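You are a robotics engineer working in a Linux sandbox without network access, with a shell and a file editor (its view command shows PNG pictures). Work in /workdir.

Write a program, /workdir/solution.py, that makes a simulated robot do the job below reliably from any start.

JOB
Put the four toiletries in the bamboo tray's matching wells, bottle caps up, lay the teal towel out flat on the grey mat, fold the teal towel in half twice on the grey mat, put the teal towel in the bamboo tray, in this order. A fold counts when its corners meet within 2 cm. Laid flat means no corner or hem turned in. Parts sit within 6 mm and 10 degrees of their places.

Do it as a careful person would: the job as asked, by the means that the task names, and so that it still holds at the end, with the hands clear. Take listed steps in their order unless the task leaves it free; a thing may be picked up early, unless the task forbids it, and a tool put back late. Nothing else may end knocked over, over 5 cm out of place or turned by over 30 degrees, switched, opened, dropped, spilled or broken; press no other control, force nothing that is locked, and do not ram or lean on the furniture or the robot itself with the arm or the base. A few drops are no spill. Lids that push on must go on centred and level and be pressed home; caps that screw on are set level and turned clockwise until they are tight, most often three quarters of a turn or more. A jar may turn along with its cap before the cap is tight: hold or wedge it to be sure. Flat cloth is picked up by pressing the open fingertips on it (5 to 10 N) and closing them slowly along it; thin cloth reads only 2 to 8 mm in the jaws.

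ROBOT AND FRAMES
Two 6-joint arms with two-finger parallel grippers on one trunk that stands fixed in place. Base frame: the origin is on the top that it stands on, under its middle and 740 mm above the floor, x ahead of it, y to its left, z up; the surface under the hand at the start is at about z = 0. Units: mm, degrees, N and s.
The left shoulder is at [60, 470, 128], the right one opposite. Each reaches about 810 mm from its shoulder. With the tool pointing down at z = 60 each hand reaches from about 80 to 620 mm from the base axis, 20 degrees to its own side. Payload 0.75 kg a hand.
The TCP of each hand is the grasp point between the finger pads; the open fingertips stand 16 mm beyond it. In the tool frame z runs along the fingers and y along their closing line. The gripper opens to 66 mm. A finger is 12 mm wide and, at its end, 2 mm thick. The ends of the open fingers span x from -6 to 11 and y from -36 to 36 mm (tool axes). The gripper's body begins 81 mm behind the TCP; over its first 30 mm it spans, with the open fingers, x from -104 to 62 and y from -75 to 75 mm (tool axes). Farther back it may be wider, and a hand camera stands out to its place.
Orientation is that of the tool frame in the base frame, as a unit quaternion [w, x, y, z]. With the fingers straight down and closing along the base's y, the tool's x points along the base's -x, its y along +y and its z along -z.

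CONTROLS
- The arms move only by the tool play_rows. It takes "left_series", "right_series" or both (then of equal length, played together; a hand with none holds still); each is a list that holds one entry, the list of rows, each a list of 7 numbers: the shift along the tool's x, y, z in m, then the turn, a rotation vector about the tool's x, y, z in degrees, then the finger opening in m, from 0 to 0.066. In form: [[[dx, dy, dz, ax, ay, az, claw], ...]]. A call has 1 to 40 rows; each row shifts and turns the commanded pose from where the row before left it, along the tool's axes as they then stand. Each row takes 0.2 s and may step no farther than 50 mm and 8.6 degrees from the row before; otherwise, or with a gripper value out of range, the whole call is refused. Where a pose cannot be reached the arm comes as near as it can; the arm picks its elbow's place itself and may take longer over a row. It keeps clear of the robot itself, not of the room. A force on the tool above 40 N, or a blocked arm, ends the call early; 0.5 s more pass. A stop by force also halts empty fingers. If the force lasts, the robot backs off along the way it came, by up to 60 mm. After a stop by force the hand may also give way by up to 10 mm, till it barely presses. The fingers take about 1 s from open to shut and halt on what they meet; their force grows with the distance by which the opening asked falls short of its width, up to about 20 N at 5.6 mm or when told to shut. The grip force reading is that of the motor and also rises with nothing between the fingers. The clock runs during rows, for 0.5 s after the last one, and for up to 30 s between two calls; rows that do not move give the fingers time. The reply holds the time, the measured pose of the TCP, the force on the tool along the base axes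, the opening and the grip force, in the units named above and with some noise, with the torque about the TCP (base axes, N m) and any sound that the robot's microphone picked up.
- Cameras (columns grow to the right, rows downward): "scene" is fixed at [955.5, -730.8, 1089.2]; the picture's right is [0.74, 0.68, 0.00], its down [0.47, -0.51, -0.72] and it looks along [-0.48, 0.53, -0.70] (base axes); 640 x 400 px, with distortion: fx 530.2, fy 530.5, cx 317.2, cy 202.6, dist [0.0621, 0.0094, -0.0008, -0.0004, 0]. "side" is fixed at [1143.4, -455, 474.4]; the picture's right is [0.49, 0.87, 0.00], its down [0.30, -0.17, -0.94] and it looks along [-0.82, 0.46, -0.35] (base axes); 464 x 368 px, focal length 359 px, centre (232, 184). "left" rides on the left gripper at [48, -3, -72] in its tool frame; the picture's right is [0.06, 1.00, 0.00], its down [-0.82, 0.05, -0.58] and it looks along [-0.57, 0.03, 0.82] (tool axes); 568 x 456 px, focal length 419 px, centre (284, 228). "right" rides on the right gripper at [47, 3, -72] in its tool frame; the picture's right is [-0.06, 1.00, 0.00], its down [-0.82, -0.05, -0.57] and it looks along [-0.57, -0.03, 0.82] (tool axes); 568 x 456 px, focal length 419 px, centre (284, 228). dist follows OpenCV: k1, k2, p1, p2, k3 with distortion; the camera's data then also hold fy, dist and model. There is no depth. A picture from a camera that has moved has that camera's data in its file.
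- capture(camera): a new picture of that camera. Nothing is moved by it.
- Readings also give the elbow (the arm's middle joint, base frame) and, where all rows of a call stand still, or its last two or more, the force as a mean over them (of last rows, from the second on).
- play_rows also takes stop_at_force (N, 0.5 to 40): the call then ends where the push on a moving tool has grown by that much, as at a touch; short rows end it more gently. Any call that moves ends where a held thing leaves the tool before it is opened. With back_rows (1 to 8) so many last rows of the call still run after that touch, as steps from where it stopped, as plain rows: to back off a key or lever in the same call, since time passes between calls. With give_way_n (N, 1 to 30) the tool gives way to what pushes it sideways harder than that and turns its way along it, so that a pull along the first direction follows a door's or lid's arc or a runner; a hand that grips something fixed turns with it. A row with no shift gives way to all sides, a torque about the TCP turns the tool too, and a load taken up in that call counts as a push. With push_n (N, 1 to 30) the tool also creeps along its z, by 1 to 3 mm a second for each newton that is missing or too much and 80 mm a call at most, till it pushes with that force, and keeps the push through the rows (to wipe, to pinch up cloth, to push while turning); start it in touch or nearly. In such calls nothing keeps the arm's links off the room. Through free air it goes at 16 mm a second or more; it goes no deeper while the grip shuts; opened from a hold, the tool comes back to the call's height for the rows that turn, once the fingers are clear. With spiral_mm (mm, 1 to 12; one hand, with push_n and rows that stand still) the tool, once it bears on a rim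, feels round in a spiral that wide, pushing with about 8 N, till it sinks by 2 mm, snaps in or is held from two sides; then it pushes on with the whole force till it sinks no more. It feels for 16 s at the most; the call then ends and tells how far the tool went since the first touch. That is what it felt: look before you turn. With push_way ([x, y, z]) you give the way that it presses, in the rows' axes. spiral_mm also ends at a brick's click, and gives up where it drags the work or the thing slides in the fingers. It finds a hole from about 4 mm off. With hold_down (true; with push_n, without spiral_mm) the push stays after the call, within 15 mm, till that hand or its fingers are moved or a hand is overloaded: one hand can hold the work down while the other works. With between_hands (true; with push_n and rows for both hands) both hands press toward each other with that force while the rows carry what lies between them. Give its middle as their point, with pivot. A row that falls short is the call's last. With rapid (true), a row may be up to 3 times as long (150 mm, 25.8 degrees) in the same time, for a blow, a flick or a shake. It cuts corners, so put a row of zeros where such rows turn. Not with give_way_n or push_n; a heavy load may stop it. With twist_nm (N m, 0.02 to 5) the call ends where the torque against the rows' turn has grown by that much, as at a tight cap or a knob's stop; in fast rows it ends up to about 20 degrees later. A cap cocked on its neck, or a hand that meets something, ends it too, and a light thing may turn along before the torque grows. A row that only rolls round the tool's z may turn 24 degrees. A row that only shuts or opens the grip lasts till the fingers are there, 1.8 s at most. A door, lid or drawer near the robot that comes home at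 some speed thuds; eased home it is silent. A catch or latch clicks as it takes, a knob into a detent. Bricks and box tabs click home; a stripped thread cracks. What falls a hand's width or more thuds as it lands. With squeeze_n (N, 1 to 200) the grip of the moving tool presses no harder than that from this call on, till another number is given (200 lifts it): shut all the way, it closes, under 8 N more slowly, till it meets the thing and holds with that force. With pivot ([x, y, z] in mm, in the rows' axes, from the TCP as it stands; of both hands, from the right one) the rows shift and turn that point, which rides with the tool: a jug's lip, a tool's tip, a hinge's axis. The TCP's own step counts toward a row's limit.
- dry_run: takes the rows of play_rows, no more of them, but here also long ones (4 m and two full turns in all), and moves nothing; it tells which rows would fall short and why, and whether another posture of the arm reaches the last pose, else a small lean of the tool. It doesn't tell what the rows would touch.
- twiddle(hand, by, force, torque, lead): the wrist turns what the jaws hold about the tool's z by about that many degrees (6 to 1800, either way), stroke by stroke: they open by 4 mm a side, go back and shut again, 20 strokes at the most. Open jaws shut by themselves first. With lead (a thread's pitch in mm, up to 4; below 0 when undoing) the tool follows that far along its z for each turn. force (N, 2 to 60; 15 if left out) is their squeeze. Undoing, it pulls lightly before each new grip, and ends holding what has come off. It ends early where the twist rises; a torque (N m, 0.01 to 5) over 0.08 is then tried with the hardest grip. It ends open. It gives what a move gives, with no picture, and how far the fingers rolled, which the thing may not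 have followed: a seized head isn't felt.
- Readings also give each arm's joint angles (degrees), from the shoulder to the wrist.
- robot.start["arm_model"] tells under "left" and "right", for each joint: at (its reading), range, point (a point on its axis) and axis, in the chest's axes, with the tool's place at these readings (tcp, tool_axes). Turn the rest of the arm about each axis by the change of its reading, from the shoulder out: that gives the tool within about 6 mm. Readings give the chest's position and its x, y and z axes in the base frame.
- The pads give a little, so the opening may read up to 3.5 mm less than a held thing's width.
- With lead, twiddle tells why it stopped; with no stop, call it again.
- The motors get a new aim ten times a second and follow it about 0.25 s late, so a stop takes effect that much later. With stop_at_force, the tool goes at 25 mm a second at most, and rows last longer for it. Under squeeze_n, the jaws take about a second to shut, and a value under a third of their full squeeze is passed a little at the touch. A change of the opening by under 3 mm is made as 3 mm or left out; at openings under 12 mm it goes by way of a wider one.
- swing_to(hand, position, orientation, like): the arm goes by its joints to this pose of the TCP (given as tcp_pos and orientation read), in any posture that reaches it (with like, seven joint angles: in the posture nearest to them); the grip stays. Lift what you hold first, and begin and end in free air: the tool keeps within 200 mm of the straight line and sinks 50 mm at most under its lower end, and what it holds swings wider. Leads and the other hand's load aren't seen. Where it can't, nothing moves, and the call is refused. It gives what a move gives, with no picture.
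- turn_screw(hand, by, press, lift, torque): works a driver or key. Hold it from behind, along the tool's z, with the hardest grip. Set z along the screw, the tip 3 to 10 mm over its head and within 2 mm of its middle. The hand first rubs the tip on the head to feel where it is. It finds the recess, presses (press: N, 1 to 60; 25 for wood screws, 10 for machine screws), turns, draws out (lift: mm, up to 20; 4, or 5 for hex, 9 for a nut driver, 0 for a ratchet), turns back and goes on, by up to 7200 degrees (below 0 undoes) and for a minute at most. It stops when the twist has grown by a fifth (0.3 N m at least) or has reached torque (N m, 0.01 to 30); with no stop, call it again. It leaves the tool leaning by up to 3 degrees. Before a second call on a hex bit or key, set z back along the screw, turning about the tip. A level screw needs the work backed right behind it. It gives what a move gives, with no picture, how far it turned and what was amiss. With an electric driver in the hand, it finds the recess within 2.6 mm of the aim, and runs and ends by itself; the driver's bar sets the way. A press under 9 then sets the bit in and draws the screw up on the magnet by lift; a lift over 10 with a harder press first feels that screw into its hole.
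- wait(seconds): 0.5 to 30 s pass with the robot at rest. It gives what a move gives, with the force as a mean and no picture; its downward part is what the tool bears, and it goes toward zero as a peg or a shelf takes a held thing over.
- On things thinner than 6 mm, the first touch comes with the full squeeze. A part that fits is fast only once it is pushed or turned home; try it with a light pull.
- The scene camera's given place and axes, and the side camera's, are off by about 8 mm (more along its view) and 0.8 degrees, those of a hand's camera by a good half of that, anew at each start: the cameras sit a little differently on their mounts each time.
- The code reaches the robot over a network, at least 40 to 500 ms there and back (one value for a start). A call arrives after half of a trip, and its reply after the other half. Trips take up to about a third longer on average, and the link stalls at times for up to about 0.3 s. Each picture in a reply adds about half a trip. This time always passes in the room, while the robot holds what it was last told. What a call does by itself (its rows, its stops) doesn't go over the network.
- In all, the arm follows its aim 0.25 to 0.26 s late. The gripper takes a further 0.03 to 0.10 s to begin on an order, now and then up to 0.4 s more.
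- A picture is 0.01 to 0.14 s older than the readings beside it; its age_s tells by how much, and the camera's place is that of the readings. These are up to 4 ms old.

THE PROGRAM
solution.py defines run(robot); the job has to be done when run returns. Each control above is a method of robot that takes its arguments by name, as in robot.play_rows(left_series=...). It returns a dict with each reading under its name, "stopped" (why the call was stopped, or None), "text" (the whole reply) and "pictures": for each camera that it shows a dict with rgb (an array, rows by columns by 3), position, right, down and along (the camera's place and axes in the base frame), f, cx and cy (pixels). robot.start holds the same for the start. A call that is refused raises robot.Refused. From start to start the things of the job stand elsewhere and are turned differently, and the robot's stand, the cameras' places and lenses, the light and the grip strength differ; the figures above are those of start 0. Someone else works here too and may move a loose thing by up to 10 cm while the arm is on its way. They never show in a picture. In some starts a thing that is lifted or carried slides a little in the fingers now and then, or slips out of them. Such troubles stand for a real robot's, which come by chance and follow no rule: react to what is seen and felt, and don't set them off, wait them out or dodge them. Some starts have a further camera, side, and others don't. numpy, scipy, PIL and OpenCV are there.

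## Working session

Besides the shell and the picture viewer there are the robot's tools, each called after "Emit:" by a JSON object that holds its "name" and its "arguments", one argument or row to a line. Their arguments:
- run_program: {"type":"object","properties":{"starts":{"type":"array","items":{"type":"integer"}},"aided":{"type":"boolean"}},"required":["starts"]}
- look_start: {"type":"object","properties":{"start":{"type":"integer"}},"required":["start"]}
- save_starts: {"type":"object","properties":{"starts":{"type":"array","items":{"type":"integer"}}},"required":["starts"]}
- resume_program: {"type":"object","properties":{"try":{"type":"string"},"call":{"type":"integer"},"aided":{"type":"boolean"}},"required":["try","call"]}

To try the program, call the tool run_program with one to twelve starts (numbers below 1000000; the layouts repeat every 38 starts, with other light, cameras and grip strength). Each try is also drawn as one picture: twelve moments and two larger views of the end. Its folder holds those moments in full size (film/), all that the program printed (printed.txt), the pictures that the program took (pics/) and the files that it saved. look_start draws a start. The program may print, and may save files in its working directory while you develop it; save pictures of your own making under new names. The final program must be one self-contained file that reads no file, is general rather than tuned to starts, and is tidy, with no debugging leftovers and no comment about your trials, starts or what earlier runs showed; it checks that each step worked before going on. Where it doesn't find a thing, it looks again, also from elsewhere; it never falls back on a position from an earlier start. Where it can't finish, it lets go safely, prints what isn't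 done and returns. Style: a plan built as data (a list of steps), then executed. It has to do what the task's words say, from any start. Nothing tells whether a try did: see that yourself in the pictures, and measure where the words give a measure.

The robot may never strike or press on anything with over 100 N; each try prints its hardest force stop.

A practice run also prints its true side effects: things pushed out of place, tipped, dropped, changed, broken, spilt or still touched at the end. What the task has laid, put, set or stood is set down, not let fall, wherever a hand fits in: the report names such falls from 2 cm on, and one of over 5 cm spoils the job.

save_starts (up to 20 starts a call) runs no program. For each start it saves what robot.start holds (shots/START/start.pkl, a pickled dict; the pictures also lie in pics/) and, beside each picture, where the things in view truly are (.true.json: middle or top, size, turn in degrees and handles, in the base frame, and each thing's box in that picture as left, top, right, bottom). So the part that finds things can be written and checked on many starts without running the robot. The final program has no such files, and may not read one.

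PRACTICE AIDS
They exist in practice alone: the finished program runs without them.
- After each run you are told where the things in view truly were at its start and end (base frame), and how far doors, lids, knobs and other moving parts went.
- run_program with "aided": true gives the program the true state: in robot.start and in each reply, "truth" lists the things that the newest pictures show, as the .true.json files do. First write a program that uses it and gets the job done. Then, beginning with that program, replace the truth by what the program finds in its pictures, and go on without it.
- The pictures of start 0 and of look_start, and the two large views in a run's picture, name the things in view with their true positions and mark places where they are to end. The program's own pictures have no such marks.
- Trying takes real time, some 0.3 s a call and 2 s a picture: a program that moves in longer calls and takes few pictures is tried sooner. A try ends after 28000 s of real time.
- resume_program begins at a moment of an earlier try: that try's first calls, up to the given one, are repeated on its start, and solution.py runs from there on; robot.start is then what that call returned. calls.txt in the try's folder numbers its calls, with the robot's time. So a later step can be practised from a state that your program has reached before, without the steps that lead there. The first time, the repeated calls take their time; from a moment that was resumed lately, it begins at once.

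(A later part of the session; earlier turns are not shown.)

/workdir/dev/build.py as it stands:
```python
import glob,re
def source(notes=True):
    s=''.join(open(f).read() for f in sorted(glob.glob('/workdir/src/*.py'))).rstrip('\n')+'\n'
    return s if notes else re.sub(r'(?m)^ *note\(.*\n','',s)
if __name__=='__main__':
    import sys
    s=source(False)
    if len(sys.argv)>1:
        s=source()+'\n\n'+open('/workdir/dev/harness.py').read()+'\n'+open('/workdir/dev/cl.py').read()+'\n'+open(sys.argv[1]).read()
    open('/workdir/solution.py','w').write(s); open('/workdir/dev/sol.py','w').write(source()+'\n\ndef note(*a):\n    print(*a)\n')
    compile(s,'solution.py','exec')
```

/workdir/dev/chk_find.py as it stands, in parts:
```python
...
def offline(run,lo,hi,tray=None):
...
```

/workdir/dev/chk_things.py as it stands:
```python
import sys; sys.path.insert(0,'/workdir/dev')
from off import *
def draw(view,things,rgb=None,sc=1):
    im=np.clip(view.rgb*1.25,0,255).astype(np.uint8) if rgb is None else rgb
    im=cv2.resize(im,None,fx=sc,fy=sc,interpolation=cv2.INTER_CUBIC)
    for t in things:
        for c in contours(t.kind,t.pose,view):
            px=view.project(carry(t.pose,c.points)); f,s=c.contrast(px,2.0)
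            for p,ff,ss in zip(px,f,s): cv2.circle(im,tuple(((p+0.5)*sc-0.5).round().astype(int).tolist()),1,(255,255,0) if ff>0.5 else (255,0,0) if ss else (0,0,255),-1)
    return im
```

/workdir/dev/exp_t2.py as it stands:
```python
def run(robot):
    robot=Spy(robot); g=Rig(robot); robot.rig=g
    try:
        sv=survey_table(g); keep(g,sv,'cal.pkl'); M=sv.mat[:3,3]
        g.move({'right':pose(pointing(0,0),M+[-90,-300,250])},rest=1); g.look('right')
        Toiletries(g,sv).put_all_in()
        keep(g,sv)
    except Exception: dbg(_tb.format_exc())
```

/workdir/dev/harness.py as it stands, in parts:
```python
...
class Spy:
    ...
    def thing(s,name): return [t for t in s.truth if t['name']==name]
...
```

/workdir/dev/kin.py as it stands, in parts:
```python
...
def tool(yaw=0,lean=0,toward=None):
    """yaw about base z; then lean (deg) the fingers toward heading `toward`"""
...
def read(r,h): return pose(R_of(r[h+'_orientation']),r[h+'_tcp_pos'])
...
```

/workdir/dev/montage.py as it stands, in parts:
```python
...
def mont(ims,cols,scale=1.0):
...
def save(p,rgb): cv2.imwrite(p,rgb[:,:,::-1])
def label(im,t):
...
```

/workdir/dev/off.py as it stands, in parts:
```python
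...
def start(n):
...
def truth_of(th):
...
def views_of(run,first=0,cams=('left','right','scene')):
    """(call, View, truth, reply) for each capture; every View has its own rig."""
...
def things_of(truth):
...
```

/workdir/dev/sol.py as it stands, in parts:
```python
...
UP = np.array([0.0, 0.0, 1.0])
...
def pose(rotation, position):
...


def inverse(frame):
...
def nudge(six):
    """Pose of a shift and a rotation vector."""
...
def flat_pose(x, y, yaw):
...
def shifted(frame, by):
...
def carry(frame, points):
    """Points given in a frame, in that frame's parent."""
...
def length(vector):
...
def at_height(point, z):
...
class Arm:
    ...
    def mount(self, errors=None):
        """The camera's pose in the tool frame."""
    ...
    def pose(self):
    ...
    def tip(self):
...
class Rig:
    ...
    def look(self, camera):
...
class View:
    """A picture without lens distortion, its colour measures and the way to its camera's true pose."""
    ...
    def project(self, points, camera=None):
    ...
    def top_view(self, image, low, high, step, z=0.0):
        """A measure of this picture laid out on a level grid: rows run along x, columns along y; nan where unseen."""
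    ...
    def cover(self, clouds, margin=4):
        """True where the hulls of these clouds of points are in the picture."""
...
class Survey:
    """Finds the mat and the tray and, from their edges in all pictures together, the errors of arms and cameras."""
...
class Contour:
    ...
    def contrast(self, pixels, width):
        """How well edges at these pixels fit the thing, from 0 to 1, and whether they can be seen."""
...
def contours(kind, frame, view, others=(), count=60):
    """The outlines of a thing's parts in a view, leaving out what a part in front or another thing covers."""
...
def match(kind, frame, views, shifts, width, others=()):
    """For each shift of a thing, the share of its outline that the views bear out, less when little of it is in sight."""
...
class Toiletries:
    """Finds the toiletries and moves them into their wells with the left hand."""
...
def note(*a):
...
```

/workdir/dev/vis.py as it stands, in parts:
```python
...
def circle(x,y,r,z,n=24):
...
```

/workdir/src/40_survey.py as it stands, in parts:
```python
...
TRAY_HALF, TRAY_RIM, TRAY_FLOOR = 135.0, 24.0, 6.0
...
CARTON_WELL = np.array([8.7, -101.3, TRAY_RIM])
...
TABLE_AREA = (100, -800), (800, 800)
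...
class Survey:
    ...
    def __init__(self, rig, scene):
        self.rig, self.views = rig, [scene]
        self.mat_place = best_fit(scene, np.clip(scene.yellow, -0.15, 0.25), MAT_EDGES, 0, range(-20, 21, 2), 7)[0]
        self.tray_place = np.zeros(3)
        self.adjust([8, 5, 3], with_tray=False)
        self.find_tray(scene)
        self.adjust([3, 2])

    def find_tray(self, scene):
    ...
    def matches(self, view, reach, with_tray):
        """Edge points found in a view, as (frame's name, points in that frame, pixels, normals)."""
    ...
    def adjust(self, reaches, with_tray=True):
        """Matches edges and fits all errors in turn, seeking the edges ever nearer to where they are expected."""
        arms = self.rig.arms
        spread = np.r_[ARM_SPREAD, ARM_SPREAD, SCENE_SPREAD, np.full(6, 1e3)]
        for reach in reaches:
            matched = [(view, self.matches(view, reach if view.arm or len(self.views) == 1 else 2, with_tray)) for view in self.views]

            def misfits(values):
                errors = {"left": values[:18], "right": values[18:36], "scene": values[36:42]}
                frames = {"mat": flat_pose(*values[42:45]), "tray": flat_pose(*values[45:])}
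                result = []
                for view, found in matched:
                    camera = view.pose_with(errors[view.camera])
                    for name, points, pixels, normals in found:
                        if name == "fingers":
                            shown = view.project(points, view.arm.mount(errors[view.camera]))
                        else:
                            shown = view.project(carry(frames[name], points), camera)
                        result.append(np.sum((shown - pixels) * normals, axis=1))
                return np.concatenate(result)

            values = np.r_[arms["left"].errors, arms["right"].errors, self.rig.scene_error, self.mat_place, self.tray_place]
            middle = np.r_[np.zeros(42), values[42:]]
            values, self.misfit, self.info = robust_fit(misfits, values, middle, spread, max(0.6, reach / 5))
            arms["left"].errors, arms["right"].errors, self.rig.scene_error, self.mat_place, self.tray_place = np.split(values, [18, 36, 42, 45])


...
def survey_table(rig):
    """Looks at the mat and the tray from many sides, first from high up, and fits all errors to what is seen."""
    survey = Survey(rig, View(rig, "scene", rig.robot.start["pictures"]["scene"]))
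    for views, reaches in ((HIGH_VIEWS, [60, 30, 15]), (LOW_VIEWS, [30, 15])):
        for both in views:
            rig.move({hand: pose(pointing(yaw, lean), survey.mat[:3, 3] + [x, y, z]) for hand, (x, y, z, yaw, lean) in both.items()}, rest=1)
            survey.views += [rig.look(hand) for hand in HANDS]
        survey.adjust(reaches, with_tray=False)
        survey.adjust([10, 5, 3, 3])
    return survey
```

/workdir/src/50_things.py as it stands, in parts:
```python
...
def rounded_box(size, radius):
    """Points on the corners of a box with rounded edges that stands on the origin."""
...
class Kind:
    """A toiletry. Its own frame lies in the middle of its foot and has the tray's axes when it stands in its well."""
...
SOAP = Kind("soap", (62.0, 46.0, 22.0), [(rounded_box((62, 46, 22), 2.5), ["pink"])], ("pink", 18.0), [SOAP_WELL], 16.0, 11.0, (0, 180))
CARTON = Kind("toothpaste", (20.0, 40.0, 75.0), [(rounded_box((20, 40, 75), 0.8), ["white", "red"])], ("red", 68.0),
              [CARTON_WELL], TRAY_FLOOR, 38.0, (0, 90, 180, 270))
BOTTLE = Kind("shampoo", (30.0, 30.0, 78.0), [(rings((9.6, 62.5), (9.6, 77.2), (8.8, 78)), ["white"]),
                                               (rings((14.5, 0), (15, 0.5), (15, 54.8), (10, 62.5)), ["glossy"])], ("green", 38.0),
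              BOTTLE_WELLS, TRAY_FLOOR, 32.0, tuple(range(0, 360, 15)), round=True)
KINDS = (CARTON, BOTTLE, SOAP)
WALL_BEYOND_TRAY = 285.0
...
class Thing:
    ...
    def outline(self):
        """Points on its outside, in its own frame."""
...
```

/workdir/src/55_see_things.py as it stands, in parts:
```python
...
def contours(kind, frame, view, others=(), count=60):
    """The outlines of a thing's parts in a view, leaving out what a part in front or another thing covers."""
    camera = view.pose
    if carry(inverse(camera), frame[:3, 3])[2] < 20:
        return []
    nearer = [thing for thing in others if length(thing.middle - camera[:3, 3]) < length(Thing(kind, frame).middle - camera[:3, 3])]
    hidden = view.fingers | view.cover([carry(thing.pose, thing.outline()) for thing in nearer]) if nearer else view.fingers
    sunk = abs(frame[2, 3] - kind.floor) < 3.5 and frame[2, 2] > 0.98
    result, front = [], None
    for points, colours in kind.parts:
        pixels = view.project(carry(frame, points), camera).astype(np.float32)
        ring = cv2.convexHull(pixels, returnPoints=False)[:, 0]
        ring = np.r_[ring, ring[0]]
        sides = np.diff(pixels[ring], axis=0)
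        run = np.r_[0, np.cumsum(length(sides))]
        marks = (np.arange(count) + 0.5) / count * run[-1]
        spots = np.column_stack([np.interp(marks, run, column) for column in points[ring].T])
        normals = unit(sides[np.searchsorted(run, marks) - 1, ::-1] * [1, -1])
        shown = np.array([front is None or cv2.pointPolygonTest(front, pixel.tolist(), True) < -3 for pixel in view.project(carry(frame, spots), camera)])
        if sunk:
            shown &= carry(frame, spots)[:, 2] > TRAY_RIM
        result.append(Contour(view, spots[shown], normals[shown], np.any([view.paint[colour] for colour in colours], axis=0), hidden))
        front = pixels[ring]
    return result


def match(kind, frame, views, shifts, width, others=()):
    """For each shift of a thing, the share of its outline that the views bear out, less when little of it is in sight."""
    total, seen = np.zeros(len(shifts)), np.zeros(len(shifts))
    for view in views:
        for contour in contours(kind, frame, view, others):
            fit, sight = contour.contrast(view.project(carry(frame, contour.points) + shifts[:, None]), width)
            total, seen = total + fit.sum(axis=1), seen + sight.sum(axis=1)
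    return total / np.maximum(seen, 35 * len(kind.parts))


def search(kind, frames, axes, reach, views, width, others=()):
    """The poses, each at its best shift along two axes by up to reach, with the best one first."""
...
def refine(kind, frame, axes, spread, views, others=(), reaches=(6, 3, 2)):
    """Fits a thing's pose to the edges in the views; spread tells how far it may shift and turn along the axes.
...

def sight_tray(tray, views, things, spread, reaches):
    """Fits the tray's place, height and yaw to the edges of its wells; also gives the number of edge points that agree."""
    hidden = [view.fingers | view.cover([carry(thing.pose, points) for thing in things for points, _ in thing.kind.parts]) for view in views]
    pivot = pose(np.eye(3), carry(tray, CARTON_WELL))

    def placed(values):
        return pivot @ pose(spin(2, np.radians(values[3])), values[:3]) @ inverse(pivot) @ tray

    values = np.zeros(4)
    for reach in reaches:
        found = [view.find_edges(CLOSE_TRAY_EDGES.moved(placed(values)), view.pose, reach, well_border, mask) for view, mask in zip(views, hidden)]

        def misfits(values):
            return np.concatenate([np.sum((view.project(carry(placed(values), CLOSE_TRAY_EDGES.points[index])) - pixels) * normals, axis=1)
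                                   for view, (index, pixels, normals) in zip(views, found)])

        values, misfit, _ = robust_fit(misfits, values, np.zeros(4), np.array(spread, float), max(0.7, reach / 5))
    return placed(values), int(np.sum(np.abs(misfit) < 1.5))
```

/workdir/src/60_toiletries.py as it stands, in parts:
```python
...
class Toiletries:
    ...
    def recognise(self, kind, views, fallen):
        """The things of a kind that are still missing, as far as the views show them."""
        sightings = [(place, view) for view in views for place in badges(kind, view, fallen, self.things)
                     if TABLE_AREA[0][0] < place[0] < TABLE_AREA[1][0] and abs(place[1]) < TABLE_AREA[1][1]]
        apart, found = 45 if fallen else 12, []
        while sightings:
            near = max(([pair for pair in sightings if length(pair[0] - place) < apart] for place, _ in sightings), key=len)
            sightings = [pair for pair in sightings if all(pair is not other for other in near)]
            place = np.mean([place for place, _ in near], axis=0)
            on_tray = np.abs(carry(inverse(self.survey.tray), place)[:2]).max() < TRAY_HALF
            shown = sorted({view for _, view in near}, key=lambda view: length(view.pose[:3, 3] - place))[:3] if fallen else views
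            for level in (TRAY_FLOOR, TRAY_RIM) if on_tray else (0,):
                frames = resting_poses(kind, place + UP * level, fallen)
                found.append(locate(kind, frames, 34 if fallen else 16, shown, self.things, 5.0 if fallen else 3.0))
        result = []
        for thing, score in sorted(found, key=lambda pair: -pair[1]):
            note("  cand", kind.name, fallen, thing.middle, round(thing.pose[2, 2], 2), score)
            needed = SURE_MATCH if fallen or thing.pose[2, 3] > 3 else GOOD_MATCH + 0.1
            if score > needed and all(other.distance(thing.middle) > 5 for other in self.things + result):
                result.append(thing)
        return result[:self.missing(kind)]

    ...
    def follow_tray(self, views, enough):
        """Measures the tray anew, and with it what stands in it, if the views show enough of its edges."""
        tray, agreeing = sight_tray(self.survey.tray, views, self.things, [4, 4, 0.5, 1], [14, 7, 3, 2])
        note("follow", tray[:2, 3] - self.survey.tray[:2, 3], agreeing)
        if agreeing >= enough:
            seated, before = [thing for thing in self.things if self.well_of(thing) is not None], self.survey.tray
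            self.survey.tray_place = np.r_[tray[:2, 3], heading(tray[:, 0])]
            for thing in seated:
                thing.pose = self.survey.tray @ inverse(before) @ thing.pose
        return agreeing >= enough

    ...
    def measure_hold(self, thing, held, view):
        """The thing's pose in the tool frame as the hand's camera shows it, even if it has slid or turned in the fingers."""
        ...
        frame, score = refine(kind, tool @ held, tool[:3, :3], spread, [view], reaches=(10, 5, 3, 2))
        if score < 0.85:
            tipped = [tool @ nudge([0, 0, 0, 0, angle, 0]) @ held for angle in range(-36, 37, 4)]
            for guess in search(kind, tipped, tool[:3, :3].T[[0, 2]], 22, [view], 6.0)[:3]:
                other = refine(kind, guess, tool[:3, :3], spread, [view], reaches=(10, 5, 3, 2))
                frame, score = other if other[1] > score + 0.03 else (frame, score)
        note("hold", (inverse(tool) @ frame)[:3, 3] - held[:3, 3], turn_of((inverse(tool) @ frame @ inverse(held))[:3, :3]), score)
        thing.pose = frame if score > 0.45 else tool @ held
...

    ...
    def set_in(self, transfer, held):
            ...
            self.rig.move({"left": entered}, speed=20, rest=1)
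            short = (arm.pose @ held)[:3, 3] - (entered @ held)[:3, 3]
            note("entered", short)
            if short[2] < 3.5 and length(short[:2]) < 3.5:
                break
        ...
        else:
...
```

View /workdir/view/a.png

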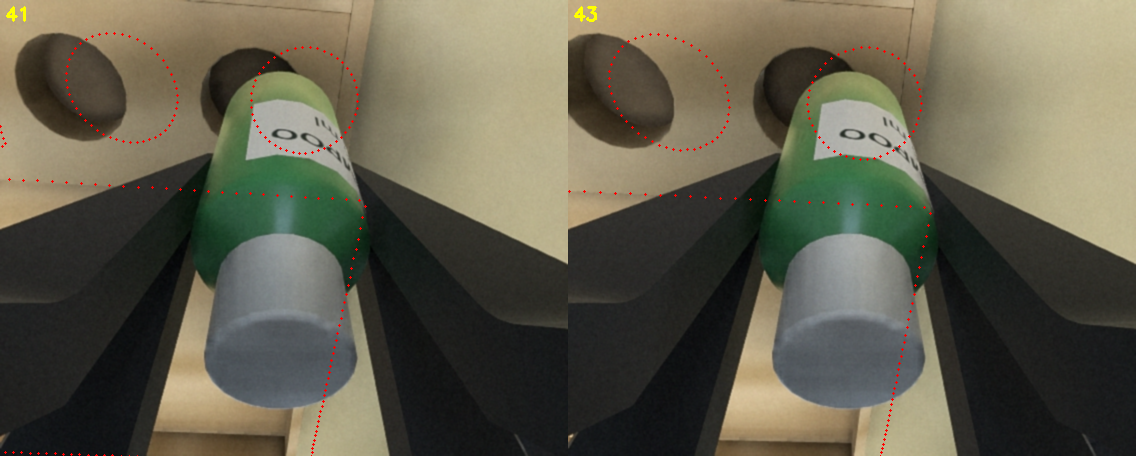

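```bash
cd /workdir && cat > /tmp/a.py <<'E'
import sys; sys.path.insert(0,'/workdir/dev')
from off import *
for n in range(38):
    g,st,th=start(n); m,t=truth_of(th)
    sv=Survey(g,View(g,'scene',st['pictures']['scene']))
    e=(sv.tray_place[:2]-t[:2])-(sv.mat_place[:2]-m[:2])
    print(n,'tray-mat err',e,'yaw',round(sv.tray_place[2],1),'mat err',sv.mat_place[:2]-m[:2], '<<<<' if length(e)>4 else '')
E
python3 /tmp/a.py
```

```text
0 tray-mat err [1.48 0.92] yaw -0.1 mat err [ 4.1  -1.59] 
1 tray-mat err [2.99 0.54] yaw -0.5 mat err [2.73 8.38] 
2 tray-mat err [-0.87  0.2 ] yaw 0.2 mat err [-1.96  2.3 ] 
3 tray-mat err [-2.06  0.23] yaw 0.3 mat err [-1.38 11.13] 
4 tray-mat err [1.01 0.65] yaw -0.2 mat err [-3.06 -0.58] 
5 tray-mat err [-3.63  0.2 ] yaw 0.5 mat err [ 3.74 -3.49] 
6 tray-mat err [6.65 0.91] yaw -1.0 mat err [-4.99 19.15] <<<<
7 tray-mat err [2.81 0.42] yaw -0.4 mat err [-3.22  5.54] 
8 tray-mat err [-0.17  0.33] yaw -0.0 mat err [-4.12 -0.79] 
9 tray-mat err [-1.98 -0.05] yaw 0.3 mat err [ 4.51 -8.91] 
10 tray-mat err [2.82 0.9 ] yaw -0.5 mat err [5.51 5.33] 
11 tray-mat err [-3.48  0.08] yaw 0.4 mat err [-1.45  5.79] 
12 tray-mat err [-2.17  0.18] yaw 0.3 mat err [ 3.63 -0.34] 
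13 tray-mat err [4.96 0.82] yaw -0.7 mat err [-9.33  9.42] <<<<
14 tray-mat err [-1.53  0.51] yaw 0.1 mat err [-14.33   4.92] 
15 tray-mat err [0.71 0.91] yaw -0.2 mat err [-3.78  4.32] 
16 tray-mat err [2.77 0.76] yaw -0.5 mat err [ 5.56 10.25] 
17 tray-mat err [1.27 0.32] yaw -0.2 mat err [-4.31  2.54] 
18 tray-mat err [3.26 0.55] yaw -0.4 mat err [-1.85  8.59] 
19 tray-mat err [-0.56  0.64] yaw -0.0 mat err [ 3.23 13.64] 
20 tray-mat err [1.63 0.54] yaw -0.2 mat err [3.14 3.37] 
21 tray-mat err [4.46 1.11] yaw -0.7 mat err [ 8.74 10.76] <<<<
22 tray-mat err [3.48 0.78] yaw -0.6 mat err [ 3.86 15.35] 
23 tray-mat err [-1.11  0.03] yaw 0.1 mat err [-0.02  1.17] 
24 tray-mat err [0.35 0.22] yaw 0.0 mat err [1.49 3.24] 
25 tray-mat err [-7.34 -0.02] yaw 1.0 mat err [-15.61   1.75] <<<<
26 tray-mat err [1.35 0.47] yaw -0.2 mat err [-6.46 10.29] 
27 tray-mat err [-3.5   0.09] yaw 0.5 mat err [-6.57 -0.79] 
28 tray-mat err [1.22 0.82] yaw -0.2 mat err [6.3  4.49] 
29 tray-mat err [-0.9   0.34] yaw 0.1 mat err [ 2.31 -1.44] 
30 tray-mat err [-0.25  0.66] yaw 0.0 mat err [-8.18  7.52] 
31 tray-mat err [-4.05 -0.2 ] yaw 0.6 mat err [-1.38 -3.95] <<<<
32 tray-mat err [0.12 0.1 ] yaw -0.0 mat err [-3.52  5.83] 
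33 tray-mat err [4.81 0.96] yaw -0.7 mat err [3.21 9.71] <<<<
34 tray-mat err [1.44 0.79] yaw -0.3 mat err [1.49 4.12] 
35 tray-mat err [-1.79  0.03] yaw 0.4 mat err [-2.51 10.36] 
36 tray-mat err [1.09 0.52] yaw -0.2 mat err [0.54 8.11] 
37 tray-mat err [3.41 0.8 ] yaw -0.4 mat err [-2.9 11.9] 
```

```bash
cd /workdir && grep -h -E "\] tray " runs/024_start*/dbg.txt | awk '{print $NF}' | sort -n | tr '\n' ' '; echo;  grep -h -E "\] follow " runs/024_start*/dbg.txt | awk '{print $NF}' | sort -n | tr '\n' ' '; echo; grep -B3 -A3 FAILED runs/024_start47/dbg.txt | cut -c1-200; grep -B3 -A12 "choose" runs/024_start47/dbg.txt | head -30 | cut -c1-200
```

```text
1 2 2 2 2 3 3 3 3 4 4 4 4 4 5 5 5 6 6 10 10 14 15 16 18 19 19 20 21 22 22 22 23 25 26 28 30 32 36 37 37 37 38 39 39 40 40 40 40 40 41 42 43 43 46 46 49 51 52 54 56 63 66 67 68 70 73 73 76 77 77 78 78 81 82 85 85 94 95 96 98 99 100 106 135 153 164 186 
15 21 22 23 24 24 24 28 30 30 32 34 37 38 43 44 44 45 47 49 50 63 66 73 98 106 117 118 127 130 168 179 183 195 197 215 230 241 253 256 265 270 558 570 572 572 572 577 577 578 579 589 589 590 591 592 593 594 594 594 597 599 602 603 604 604 605 607 609 609 1351 1362 1365 1366 1368 1369 1374 1374 1467 1528 1536 1538 1543 1546 1548 1549 1557 
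[35 47s] close soap [0.2 0.1 0.4] 1.0
[38 52s] at [-0.4 -1.   0.6]
[39 55s] grip 0.0 46.01
[39 55s] FAILED the fingers did not close on the soap
[52 72s] follow [0.3 0. ] 594
[52 72s]   cand toothpaste False [525.4 395.9  38.1] 1.0 0.96
[52 72s]   cand shampoo False [562.6 462.9  39.3] 1.0 0.92
[33 42s]   cand shampoo False [543.3 426.1  39.1] 1.0 0.36
[33 42s]   cand soap False [540.9 220.7  11.1] 1.0 1.0
[33 42s] found toothpaste [525. 396.  38.] 1.0 False shampoo [563. 463.  39.] 1.0 False shampoo [439. 551.  39.] 1.0 False soap [541. 221.  11.] 1.0 False
[33 42s] choose into_well soap [540.9 220.7  11.1] [-0.  0. -1.] -81
[35 47s] close soap [0.2 0.1 0.4] 1.0
[38 52s] at [-0.4 -1.   0.6]
[39 55s] grip 0.0 46.01
[39 55s] FAILED the fingers did not close on the soap
[52 72s] follow [0.3 0. ] 594
[52 72s]   cand toothpaste False [525.4 395.9  38.1] 1.0 0.96
[52 72s]   cand shampoo False [562.6 462.9  39.3] 1.0 0.92
[52 72s]   cand shampoo False [439.3 550.4  39.2] 1.0 0.9
[52 72s]   cand shampoo False [544.3 426.7  39.1] 1.0 0.35
[52 72s]   cand soap False [504.8 145.5  11.3] 1.0 0.99
[52 72s]   cand soap False [504.8 145.5  11.4] 1.0 0.99
[52 72s] found toothpaste [525. 396.  38.] 1.0 False shampoo [563. 463.  39.] 1.0 False shampoo [439. 550.  39.] 1.0 False soap [505. 146.  11.] 1.0 False
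[52 72s] choose into_well soap [504.8 145.5  11.3] [-0.  0. -1.] -79
[54 77s] close soap [-0.1 -0.5  0.6] 1.0
[57 83s] at [-0.2 -0.7  0.3]
[58 84s] grip 45.0 46.01
[60 87s] hold [-0.3  0.1  1.2] [-0.1  0.7 -0.2] 0.94
[60 87s] tray [-0.8  0.  -0.2] 5
[62 88s] hold [ 0. -0. -0.] [-0.  0.  0.] 0.96
[62 88s] tray [-0.7  0.  -0.3] 16
[65 92s] lined [-0.8  0.6  0.1]
[66 94s] entered [0.1 0.1 0.5]
[71 99s] follow [-0.  -0.4] 23
[71 99s] seated [-0.9 -0.   0.6] [ 0.2  0.1 -0.4] 1.0
[71 99s] choose into_well toothpaste [525.4 395.9  38.6] [-0.  0. -1.] -69
[73 102s] close toothpaste [-0.3  0.2  0.2] 0.99
```

```bash
cd /workdir && python3 - <<'E'
import re
p='src/40_survey.py'; s=open(p).read()
s=s.replace("""        survey.adjust(reaches, with_tray=False)
        survey.adjust([10, 5, 3, 3])
""","""        survey.adjust(reaches, with_tray=False)
        survey.find_tray(survey.views[0])
        survey.adjust([10, 5, 3, 3])
""")
s=s.replace("""        self.adjust([8, 5, 3], with_tray=False)
        self.find_tray(scene)
        self.adjust([3, 2])
""","""        self.adjust([8, 5, 3], with_tray=False)
""")
s=s.replace("""matched = [(view, self.matches(view, reach if view.arm or len(self.views) == 1 else 2, with_tray)) for view in self.views]""","""matched = [(view, self.matches(view, reach if view.arm else min(reach, 3 if self.views[1:] else 8), with_tray)) for view in self.views]""")
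open(p,'w').write(s)

p='src/50_things.py'; s=open(p).read()
s=s.replace("""CARTON = Kind("toothpaste", (20.0, 40.0, 75.0), [(rounded_box((20, 40, 75), 0.8), ["white", "red"])], ("red", 68.0),
              [CARTON_WELL], TRAY_FLOOR, 38.0, (0, 90, 180, 270))
""","""CARTON = Kind("toothpaste", (20.0, 40.0, 75.0), [(rounded_box((20, 40, 0.2), 0.1) + UP * 74.8, ["white"]),
                                                  (rounded_box((20, 40, 75), 0.8), ["white", "red"])], ("red", 68.0),
              [CARTON_WELL], TRAY_FLOOR, 38.0, (0, 90, 180, 270))
""")
s=s.replace("KINDS = (CARTON, BOTTLE, SOAP)","KINDS = (BOTTLE, SOAP, CARTON)")
open(p,'w').write(s)

p='src/55_see_things.py'; s=open(p).read()
s=s.replace("""    for points, colours in kind.parts:
        pixels = view.project(carry(frame, points), camera).astype(np.float32)
""","""    from_above = carry(inverse(frame), camera[:3, 3])[2] > kind.size[2] + 10
    for points, colours in kind.parts if from_above or kind.round else kind.parts[-1:]:
        pixels = view.project(carry(frame, points), camera).astype(np.float32)
""")
s=s.replace('''def sight_tray(''','''def white_posts(views, known):
    """Places where the views show something white and as tall as the carton standing: its band shows only from two sides."""
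    step, votes = 5.0, 0
    for view in views:
        hidden = view.fingers | view.cover([carry(thing.pose, thing.outline()) for thing in known])
        bright = view.light > 0.9 * np.median(np.r_[view.light[view.yellow > 0.15], 100])
        foot, top = (view.top_view(np.where(hidden, np.nan, paint), *TABLE_AREA, step, z)
                     for paint, z in ((view.paint["white"], 8), (view.paint["white"] & bright, CARTON.size[2])))
        votes = votes + np.nan_to_num(np.minimum(foot, top) - 0.5)
    labels, count = ndimage.label(votes > 0.4)
    cells = [np.argwhere(labels == k + 1) for k in range(count)]
    return [at_height(TABLE_AREA[0] + step * group.mean(axis=0), 0) for group in cells if 300 < len(group) * step ** 2 < 2500]


def sight_tray(''')
open(p,'w').write(s)

p='src/60_toiletries.py'; s=open(p).read()
s=s.replace("""        apart, found = 45 if fallen else 12, []
""","""        if kind is CARTON and not fallen:
            sightings += [(place, None) for place in white_posts(views, self.things)]
        apart, found = 45 if fallen else 12, []
""")
s=s.replace("""        if score < 0.85:
            tipped = [tool @ nudge([0, 0, 0, 0, angle, 0]) @ held for angle in range(-36, 37, 4)]
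            for guess in search(kind, tipped, tool[:3, :3].T[[0, 2]], 22, [view], 6.0)[:3]:
                other = refine(kind, guess, tool[:3, :3], spread, [view], reaches=(10, 5, 3, 2))
                frame, score = other if other[1] > score + 0.03 else (frame, score)
""","""        for angles, enough, lead in (([0], 0.88, 0.03), (range(-36, 37, 4), 0.72, 0.15)):
            if score < enough:
                tipped = [tool @ nudge([0, 0, 0, 0, angle, 0]) @ held for angle in angles]
                guesses = search(kind, tipped, tool[:3, :3].T[[0, 2]], 22, [view], 6.0)[:3]
                other = max((refine(kind, guess, tool[:3, :3], spread, [view], reaches=(10, 5, 3, 2)) for guess in guesses), key=lambda pair: pair[1])
                frame, score = other if other[1] > score + lead else (frame, score)
""")
s=s.replace("""            short = (arm.pose @ held)[:3, 3] - (entered @ held)[:3, 3]
            note("entered", short)
""","""            foot = (entered @ held)[:3, 3]
            held = self.measure_hold(thing, held, self.rig.look("left"))
            short = (arm.pose @ held)[:3, 3] - foot
            note("entered", short)
""")
s=s.replace("""tray, agreeing = sight_tray(self.survey.tray, views, self.things, [4, 4, 0.5, 1], [14, 7, 3, 2])""","""tray, agreeing = sight_tray(self.survey.tray, views, self.things, [6, 6, 0.5, 1], [22, 14, 7, 3, 2])""")
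open(p,'w').write(s)
E
python3 dev/build.py dev/exp_t2.py; cat > /tmp/a.py <<'E'
import sys; sys.path.insert(0,'/workdir/dev')
from chk_find import *
for r in ('024_start40','024_start44','024_start1'):
    T,vs=offline(r,23,33)
T,vs=offline('024_start24',143,151)
T,vs=offline('024_start25',23,33)
print(T.survey.tray_place)
E
python3 /tmp/a.py 2>&1 | cut -c1-220
```

```text
follow [ 0.45 -0.01] 572
seat shampoo 0.0; seat shampoo 0.0; seat soap 0.0; seat toothpaste 0.0; 
  cand shampoo False [353.52 558.11  39.43] 1.0 0.9137792815432024
  cand shampoo False [536.48 463.06  39.36] 1.0 0.8830572288969288
  cand shampoo False [536.54 463.07  39.31] 1.0 0.8798825948134713
  cand soap False [525.1  256.8   11.78] 1.0 0.8452380952380952
  cand toothpaste False [544.42 385.7   38.44] 1.0 0.8918240388234456
time 1.4 truth {('boxed ', 529.0, 256.0, 11.0, 0), ('little', 540.0, 462.0, 39.0, 0), ('toothp', 549.0, 385.0, 38.0, 0), ('little', 357.0, 556.0, 39.0, 0)}
choose into_well soap [525.1  256.8   11.78] [ 0. -0. -1.] -81
time 0.5
follow [0.31 0.23] 604
seat shampoo 0.0; seat shampoo 0.0; seat soap 0.0; seat toothpaste 0.01; 
  cand shampoo False [589.57 486.2   38.73] 1.0 0.9148834908362662
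  cand shampoo False [407.78 508.68  39.24] 1.0 0.9123273425632052
  cand shampoo False [586.79 483.96  39.02] 1.0 0.6193171288203267
  cand soap False [561.41 201.15  11.26] 1.0 0.8538011695906432
  cand toothpaste False [589.04 341.71  38.66] 1.0 0.9807290585241585
time 1.4 truth {('boxed ', 567.0, 199.0, 11.0, 0), ('little', 415.0, 507.0, 39.0, 0), ('toothp', 596.0, 340.0, 38.0, 0), ('little', 596.0, 483.0, 39.0, 0)}
choose into_well toothpaste [589.04 341.7   39.16] [-0.  0. -1.] -65
time 0.4
follow [0.25 0.31] 599
seat shampoo 0.0; seat shampoo 0.0; seat soap 0.0; seat toothpaste 0.01; 
  cand shampoo False [524.   272.66  38.89] 1.0 0.9302305822706408
  cand shampoo False [425.82 573.19  39.02] 1.0 0.9202475094928422
  cand soap False [530.83 454.39  11.45] 1.0 0.9663461538461539
  cand soap False [530.84 454.39  11.44] 1.0 0.9663461538461539
  cand toothpaste False [569.06 202.05  37.73] 1.0 0.9716381384125838
time 1.7 truth {('toothp', 566.0, 204.0, 38.0, 0), ('little', 520.0, 274.0, 39.0, 0), ('boxed ', 526.0, 456.0, 11.0, 0), ('little', 421.0, 573.0, 39.0, 0)}
choose into_well toothpaste [569.06 202.05  38.23] [-0. -0. -1.] -71
time 0.5
follow [ 0.79 -3.26] 351
seat shampoo 1.0; seat shampoo 1.0; seat soap 0.99; seat toothpaste 0.37; 
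  cand toothpaste False [395.55 200.57  43.36] 1.0 0.5659020720301448
  cand toothpaste False [373.31 208.55  61.46] 1.0 0.5130333171171301
  cand toothpaste False [788.1  402.99  37.47] 1.0 0.23249948010558175
  cand toothpaste True [393.95 203.37  54.78] 0.52 0.9568230615903254
  cand toothpaste True [381.62 203.21  42.24] 0.83 0.7893375396728516
time 4.8 truth {('little', 286.0, 205.0, 45.0, 0), ('little', 341.0, 207.0, 45.0, 0), ('toothp', 392.0, 204.0, 52.0, 59), ('boxed ', 471.0, 206.0, 27.0, 0)}
choose stood_up toothpaste [387.14 203.59  50.97] [ 0.  0. -1.] -51
time 0.4
follow [16.    0.44] 629
seat shampoo 0.0; seat shampoo 0.0; seat soap 0.0; seat toothpaste 0.0; 
  cand shampoo False [630.29 213.52  38.97] 1.0 0.9845293497635146
  cand shampoo False [592.02 382.54  38.7 ] 1.0 0.9338952898979187
  cand shampoo False [592.01 382.54  38.7 ] 1.0 0.9338952898979187
  cand shampoo False [591.08 382.37  39.02] 1.0 0.9223247319459915
  cand shampoo False [587.74 227.91  38.88] 1.0 0.322064651383294
  cand shampoo False [577.92 369.57  38.92] 1.0 0.31998695593613846
  cand shampoo False [555.47 364.85  38.98] 1.0 0.24651509691766427
  cand soap False [567.44 234.95  10.43] 1.0 0.893048128342246
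  cand soap False [568.56 248.5   10.59] 1.0 0.35314808978935597
  cand toothpaste False [461.53 534.04  37.63] 1.0 0.9913461610868379
  cand toothpaste False [461.52 534.03  37.64] 1.0 0.9913461610868379
  cand toothpaste False [461.53 534.04  37.64] 1.0 0.9913461610868379
  cand toothpaste False [461.52 534.03  37.64] 1.0 0.9912842094124138
  cand toothpaste False [761.46 395.74  37.46] 1.0 0.2352542357942078
time 4.0 truth {('toothp', 458.0, 536.0, 38.0, 0), ('boxed ', 565.0, 237.0, 11.0, 0), ('little', 588.0, 384.0, 39.0, 0), ('little', 628.0, 216.0, 39.0, 0)}
choose into_well shampoo [592.06 382.52  31.7 ] [-0. -0. -1.] -59
time 0.5
[390.9  309.03  -0.26]
```

```bash
cd /workdir && cat > /tmp/a.py <<'E'
import sys; sys.path.insert(0,'/workdir/dev')
from chk_find import *
sol.note=lambda *a:None
rng=np.random.default_rng(0)
for run in sorted(glob.glob('/workdir/runs/024_*')):
    for i,v,t,d in views_of(run,23,('left',)):
        if not 15<v.gap<50: continue
        c=[(th,tt) for th,tt in things_of(t) if length(np.array(tt['centre'])-v.arm.tip[:3,3])<35]
        if not c or c[0][0].kind is not CARTON or i%4>1: continue
        th,tt=c[0]; cal=pickle.load(open(run+'/cal.pkl','rb'))
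        sv=Survey.__new__(Survey); T=Toiletries(v.rig,sv)
        tool=v.arm.pose; fr=flat_pose(0,0,tt['yaw']+90); fr[:3,3]=at_height(v.arm.tip[:3,3],tt['centre'][2]-37.5)
        held=T.measure_hold(th,inverse(tool)@fr,v); held=T.measure_hold(th,held,v); base=th.pose.copy()
        out=[]
        for dz in (2,4,8,12):
            T.measure_hold(th,inverse(tool)@shifted(base,UP*dz),v); out.append(f'{length(th.pose[:3,3]-base[:3,3]):.1f}')
        for an in (-20,-8,8,20):
            T.measure_hold(th,nudge([0,0,0,0,an,0])@held,v); out.append(f'{length(th.pose[:3,3]-base[:3,3]):.1f}')
        print(run[-7:],i,round(v.gap),'tilt',tt['tilt'],round(np.degrees(np.arccos(min(1,base[2,2]))),1),round(match(CARTON,base,[v],np.zeros((1,3)),2.0)[0],2),out)
E
time python3 /tmp/a.py 2>&1 | cut -c1-220
```

```text
_start1 41 18 tilt 1 1.4 0.54 ['0.1', '0.1', '0.1', '0.1', '0.1', '0.1', '8.4', '20.9']
start24 117 38 tilt 0 0.2 0.55 ['0.3', '0.5', '0.4', '0.1', '22.7', '4.6', '9.2', '22.5']
start24 132 38 tilt 1 1.1 0.73 ['0.0', '0.1', '0.2', '0.1', '0.2', '0.2', '0.2', '0.2']
start25 181 38 tilt 1 1.0 0.63 ['0.0', '0.0', '0.0', '0.0', '0.0', '14.2', '0.0', '0.0']
start28 113 38 tilt 1 0.8 0.71 ['0.0', '0.0', '0.0', '0.0', '36.4', '0.7', '0.0', '0.0']
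start41 60 19 tilt 0 0.2 0.5 ['0.4', '0.4', '0.4', '0.4', '0.4', '0.4', '7.4', '18.5']
start42 100 38 tilt 0 0.2 0.76 ['0.0', '0.0', '0.0', '0.0', '36.5', '0.0', '0.0', '0.0']
start47 81 19 tilt 1 0.0 0.18 ['2.0', '4.0', '8.0', '12.0', '18.5', '7.5', '7.5', '18.5']
start48 41 18 tilt 0 0.9 0.5 ['0.0', '0.0', '0.0', '0.0', '0.0', '7.5', '0.4', '18.7']
start49 100 38 tilt 1 0.5 0.76 ['0.0', '0.0', '0.0', '0.0', '40.4', '0.0', '0.0', '0.0']
start51 60 19 tilt 1 0.5 0.45 ['0.0', '0.0', '0.0', '0.0', '19.7', '7.9', '7.9', '19.7']
real	0m33.504s
user	0m32.768s
sys	0m0.754s
```

```bash
cd /workdir && cat > /tmp/a.py <<'E'
import sys; sys.path.insert(0,'/workdir/dev')
from chk_find import *
sol.note=lambda *a:None
ims=[]
for run,k in (('024_start1',41),('024_start24',117),('024_start24',132),('024_start41',60),('024_start47',81),('024_start51',60)):
    i,v,t,d=views_of(run,k,('left',))[0]
    th,tt=[(th,tt) for th,tt in things_of(t) if th.kind is CARTON][0]
    T=Toiletries(v.rig,None)
    tool=v.arm.pose; fr=flat_pose(0,0,tt['yaw']+90); fr[:3,3]=at_height(v.arm.tip[:3,3],tt['centre'][2]-37.5)
    held=T.measure_hold(th,inverse(tool)@fr,v); held=T.measure_hold(th,held,v)
    im=np.clip(v.rgb*1.3,0,255).astype(np.uint8).copy()
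    for c in contours(CARTON,th.pose,v):
        P=v.project(carry(th.pose,c.points)); f,s=c.contrast(P,2.0)
        for p,a,b in zip(P,f,s): cv2.circle(im,(int(p[0]),int(p[1])),3,(int(255*(1-a)),int(255*a),0) if b else (0,0,255),-1)
    ims.append(label(im,f'{run} {i}'))
save('/workdir/view/a.png',mont(ims,3,0.75))
E
python3 /tmp/a.py 2>&1 | cut -c1-220
```

```text
(no output)
```

View /workdir/view/a.png

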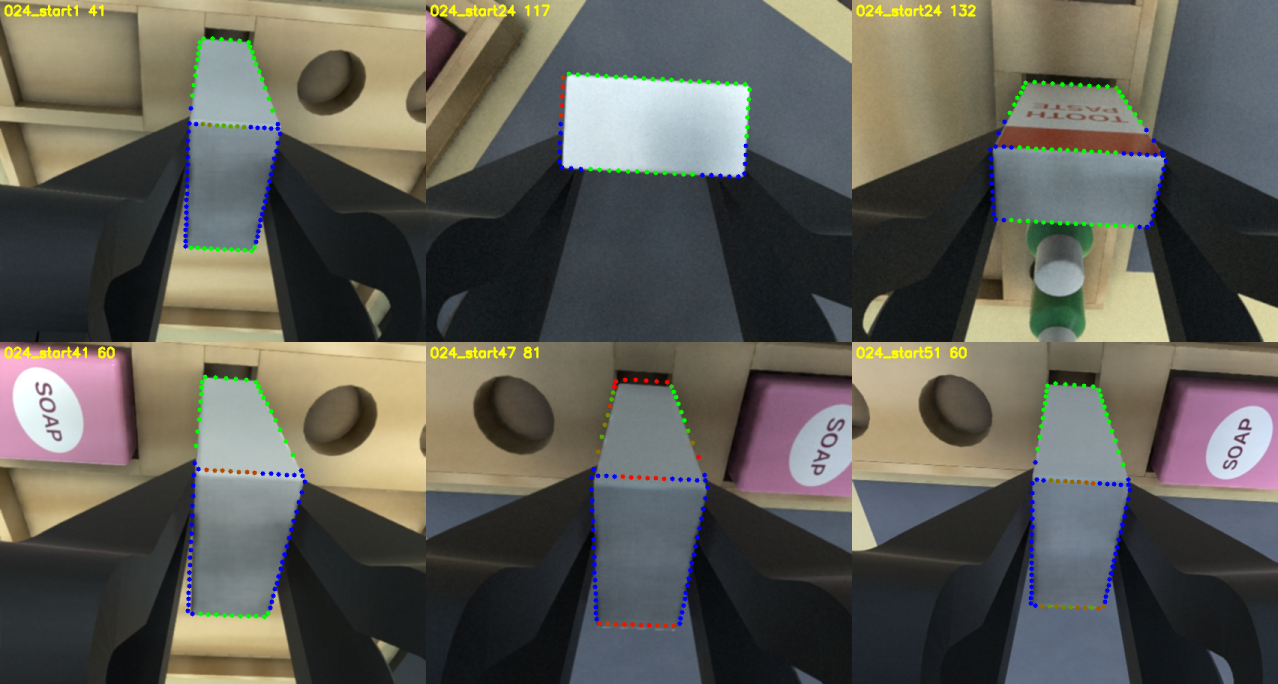

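```bash
cd /workdir && python3 - <<'E'
p='src/55_see_things.py'; s=open(p).read()
s=s.replace("""    hidden = view.fingers | view.cover([carry(thing.pose, thing.outline()) for thing in nearer]) if nearer else view.fingers
""","""    aside = np.abs(carry(view.arm.mount() @ inverse(camera) @ frame, kind.parts[-1][0])[:, 1]).max() > view.gap / 2 + 6
    hidden = view.fingers & aside | view.cover([carry(thing.pose, thing.outline()) for thing in nearer])
""")
s=s.replace("np.maximum(seen, 35 * len(kind.parts))","np.maximum(seen, 20 + 20 * len(kind.parts))")
open(p,'w').write(s)
E
python3 dev/build.py dev/exp_t2.py
cat > /tmp/a.py <<'E'
import sys; sys.path.insert(0,'/workdir/dev')
from chk_find import *
sol.note=lambda *a:None
for run in sorted(glob.glob('/workdir/runs/024_*')):
    done=set()
    for i,v,t,d in views_of(run,23,('left',)):
        if not 15<v.gap<50: continue
        c=[(th,tt) for th,tt in things_of(t) if length(np.array(tt['centre'])-v.arm.tip[:3,3])<35]
        if not c or c[0][0].kind in done: continue
        th,tt=c[0]; done.add(th.kind)
        T=Toiletries(v.rig,None)
        tool=v.arm.pose; fr=flat_pose(0,0,tt['yaw']+90); fr[:3,3]=at_height(v.arm.tip[:3,3],tt['centre'][2]-th.kind.size[2]/2)
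        held=T.measure_hold(th,inverse(tool)@fr,v); held=T.measure_hold(th,held,v); base=th.pose.copy()
        out=[]
        for dz in (2,4,8,12):
            T.measure_hold(th,inverse(tool)@shifted(base,UP*dz),v); out.append(f'{length(th.pose[:3,3]-base[:3,3]):.1f}')
        for an in (-20,-8,8,20):
            T.measure_hold(th,nudge([0,0,0,0,an,0])@held,v); out.append(f'{length(th.pose[:3,3]-base[:3,3]):.1f}')
        print(run[-7:],i,round(v.gap),'tilt',tt['tilt'],round(np.degrees(np.arccos(min(1,base[2,2]))),1),round(match(th.kind,base,[v],np.zeros((1,3)),2.0)[0],2),' '.join(out))
E
time python3 /tmp/a.py 2>&1 | sort -k3,3n | cut -c1-220
```

```text
_start1 41 18 tilt 1 1.4 0.92 0.0 0.0 0.0 0.0 0.0 1.2 0.1 0.0
start48 41 18 tilt 0 1.0 0.92 0.0 0.0 0.0 0.0 0.0 0.7 0.2 0.0
start41 60 19 tilt 0 0.9 0.9 0.0 0.0 0.0 0.0 0.0 1.7 0.1 0.0
start47 79 19 tilt 1 1.0 0.76 0.0 0.1 0.0 0.0 0.1 0.2 0.1 0.1
start51 60 19 tilt 1 0.5 0.76 0.0 0.1 0.1 0.0 0.0 0.1 0.0 0.0
_start1 60 28 tilt 1 1.3 0.98 0.0 0.1 0.0 0.0 0.0 7.8 5.8 0.0
start24 79 28 tilt 1 0.8 0.93 0.0 0.0 0.1 0.1 0.1 8.3 6.1 0.1
start25 41 28 tilt 1 0.8 0.99 0.0 0.0 0.0 0.0 0.0 7.7 3.7 0.0
start28 60 28 tilt 0 0.5 0.98 0.1 0.1 0.0 0.0 0.0 5.1 4.4 0.0
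start41 79 28 tilt 0 0.5 0.97 0.0 0.0 0.0 0.0 0.0 0.0 3.8 0.0
start42 41 28 tilt 0 0.5 0.98 0.0 0.0 0.0 0.0 0.0 7.5 7.0 0.0
start47 98 28 tilt 0 0.5 0.82 0.0 0.1 0.0 0.0 0.0 7.9 2.1 0.0
start48 60 28 tilt 0 0.3 0.97 0.0 0.0 0.0 0.0 0.0 6.5 1.7 0.0
start49 41 28 tilt 1 0.7 0.97 0.0 0.0 0.0 0.0 0.0 7.6 4.9 0.0
start51 79 28 tilt 1 0.2 0.86 0.0 0.0 0.0 0.0 0.0 8.3 0.0 0.0
start24 117 38 tilt 0 3.0 1.0 0.3 0.5 0.2 0.2 1.4 2.1 7.3 1.4
start25 166 38 tilt 0 2.5 0.99 0.1 0.2 0.1 0.1 0.6 1.1 6.0 0.7
start28 98 38 tilt 0 2.7 0.98 0.4 0.5 0.4 0.6 1.8 7.6 3.4 1.8
start42 98 38 tilt 1 0.6 0.92 0.0 0.0 0.0 0.0 0.0 0.0 0.0 0.0
start49 98 38 tilt 0 0.3 0.97 0.0 0.0 0.0 0.0 40.3 0.0 0.0 0.0
_start1 79 45 tilt 2 0.9 0.87 0.0 0.0 0.0 0.0 0.0 0.6 0.1 0.0
start25 147 45 tilt 0 0.4 0.85 0.0 0.0 0.0 0.0 0.0 0.4 0.0 0.0
start28 41 45 tilt 0 0.5 0.96 0.0 0.0 0.0 0.0 0.0 0.0 0.0 0.0
start41 41 45 tilt 0 0.7 0.9 0.0 0.0 0.0 0.0 0.0 0.3 0.0 0.0
start42 79 45 tilt 0 0.9 0.85 0.0 0.0 0.0 0.0 0.0 0.4 0.0 0.0
start47 60 45 tilt 0 0.5 0.85 0.0 0.0 0.0 0.0 0.0 0.0 0.0 0.0
start48 98 45 tilt 0 0.4 0.84 0.1 0.0 0.0 0.0 0.0 0.0 0.0 0.0
start49 79 45 tilt 1 0.5 0.78 0.1 0.0 0.0 0.0 0.4 0.4 0.0 0.4
start51 41 45 tilt 1 0.5 0.8 0.0 0.0 0.0 0.0 0.1 0.1 0.1 0.1
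start24 60 46 tilt 5 0.7 0.78 0.1 0.1 0.0 0.0 0.0 0.1 0.0 0.0
real	0m33.539s
user	0m32.440s
sys	0m1.075s
```

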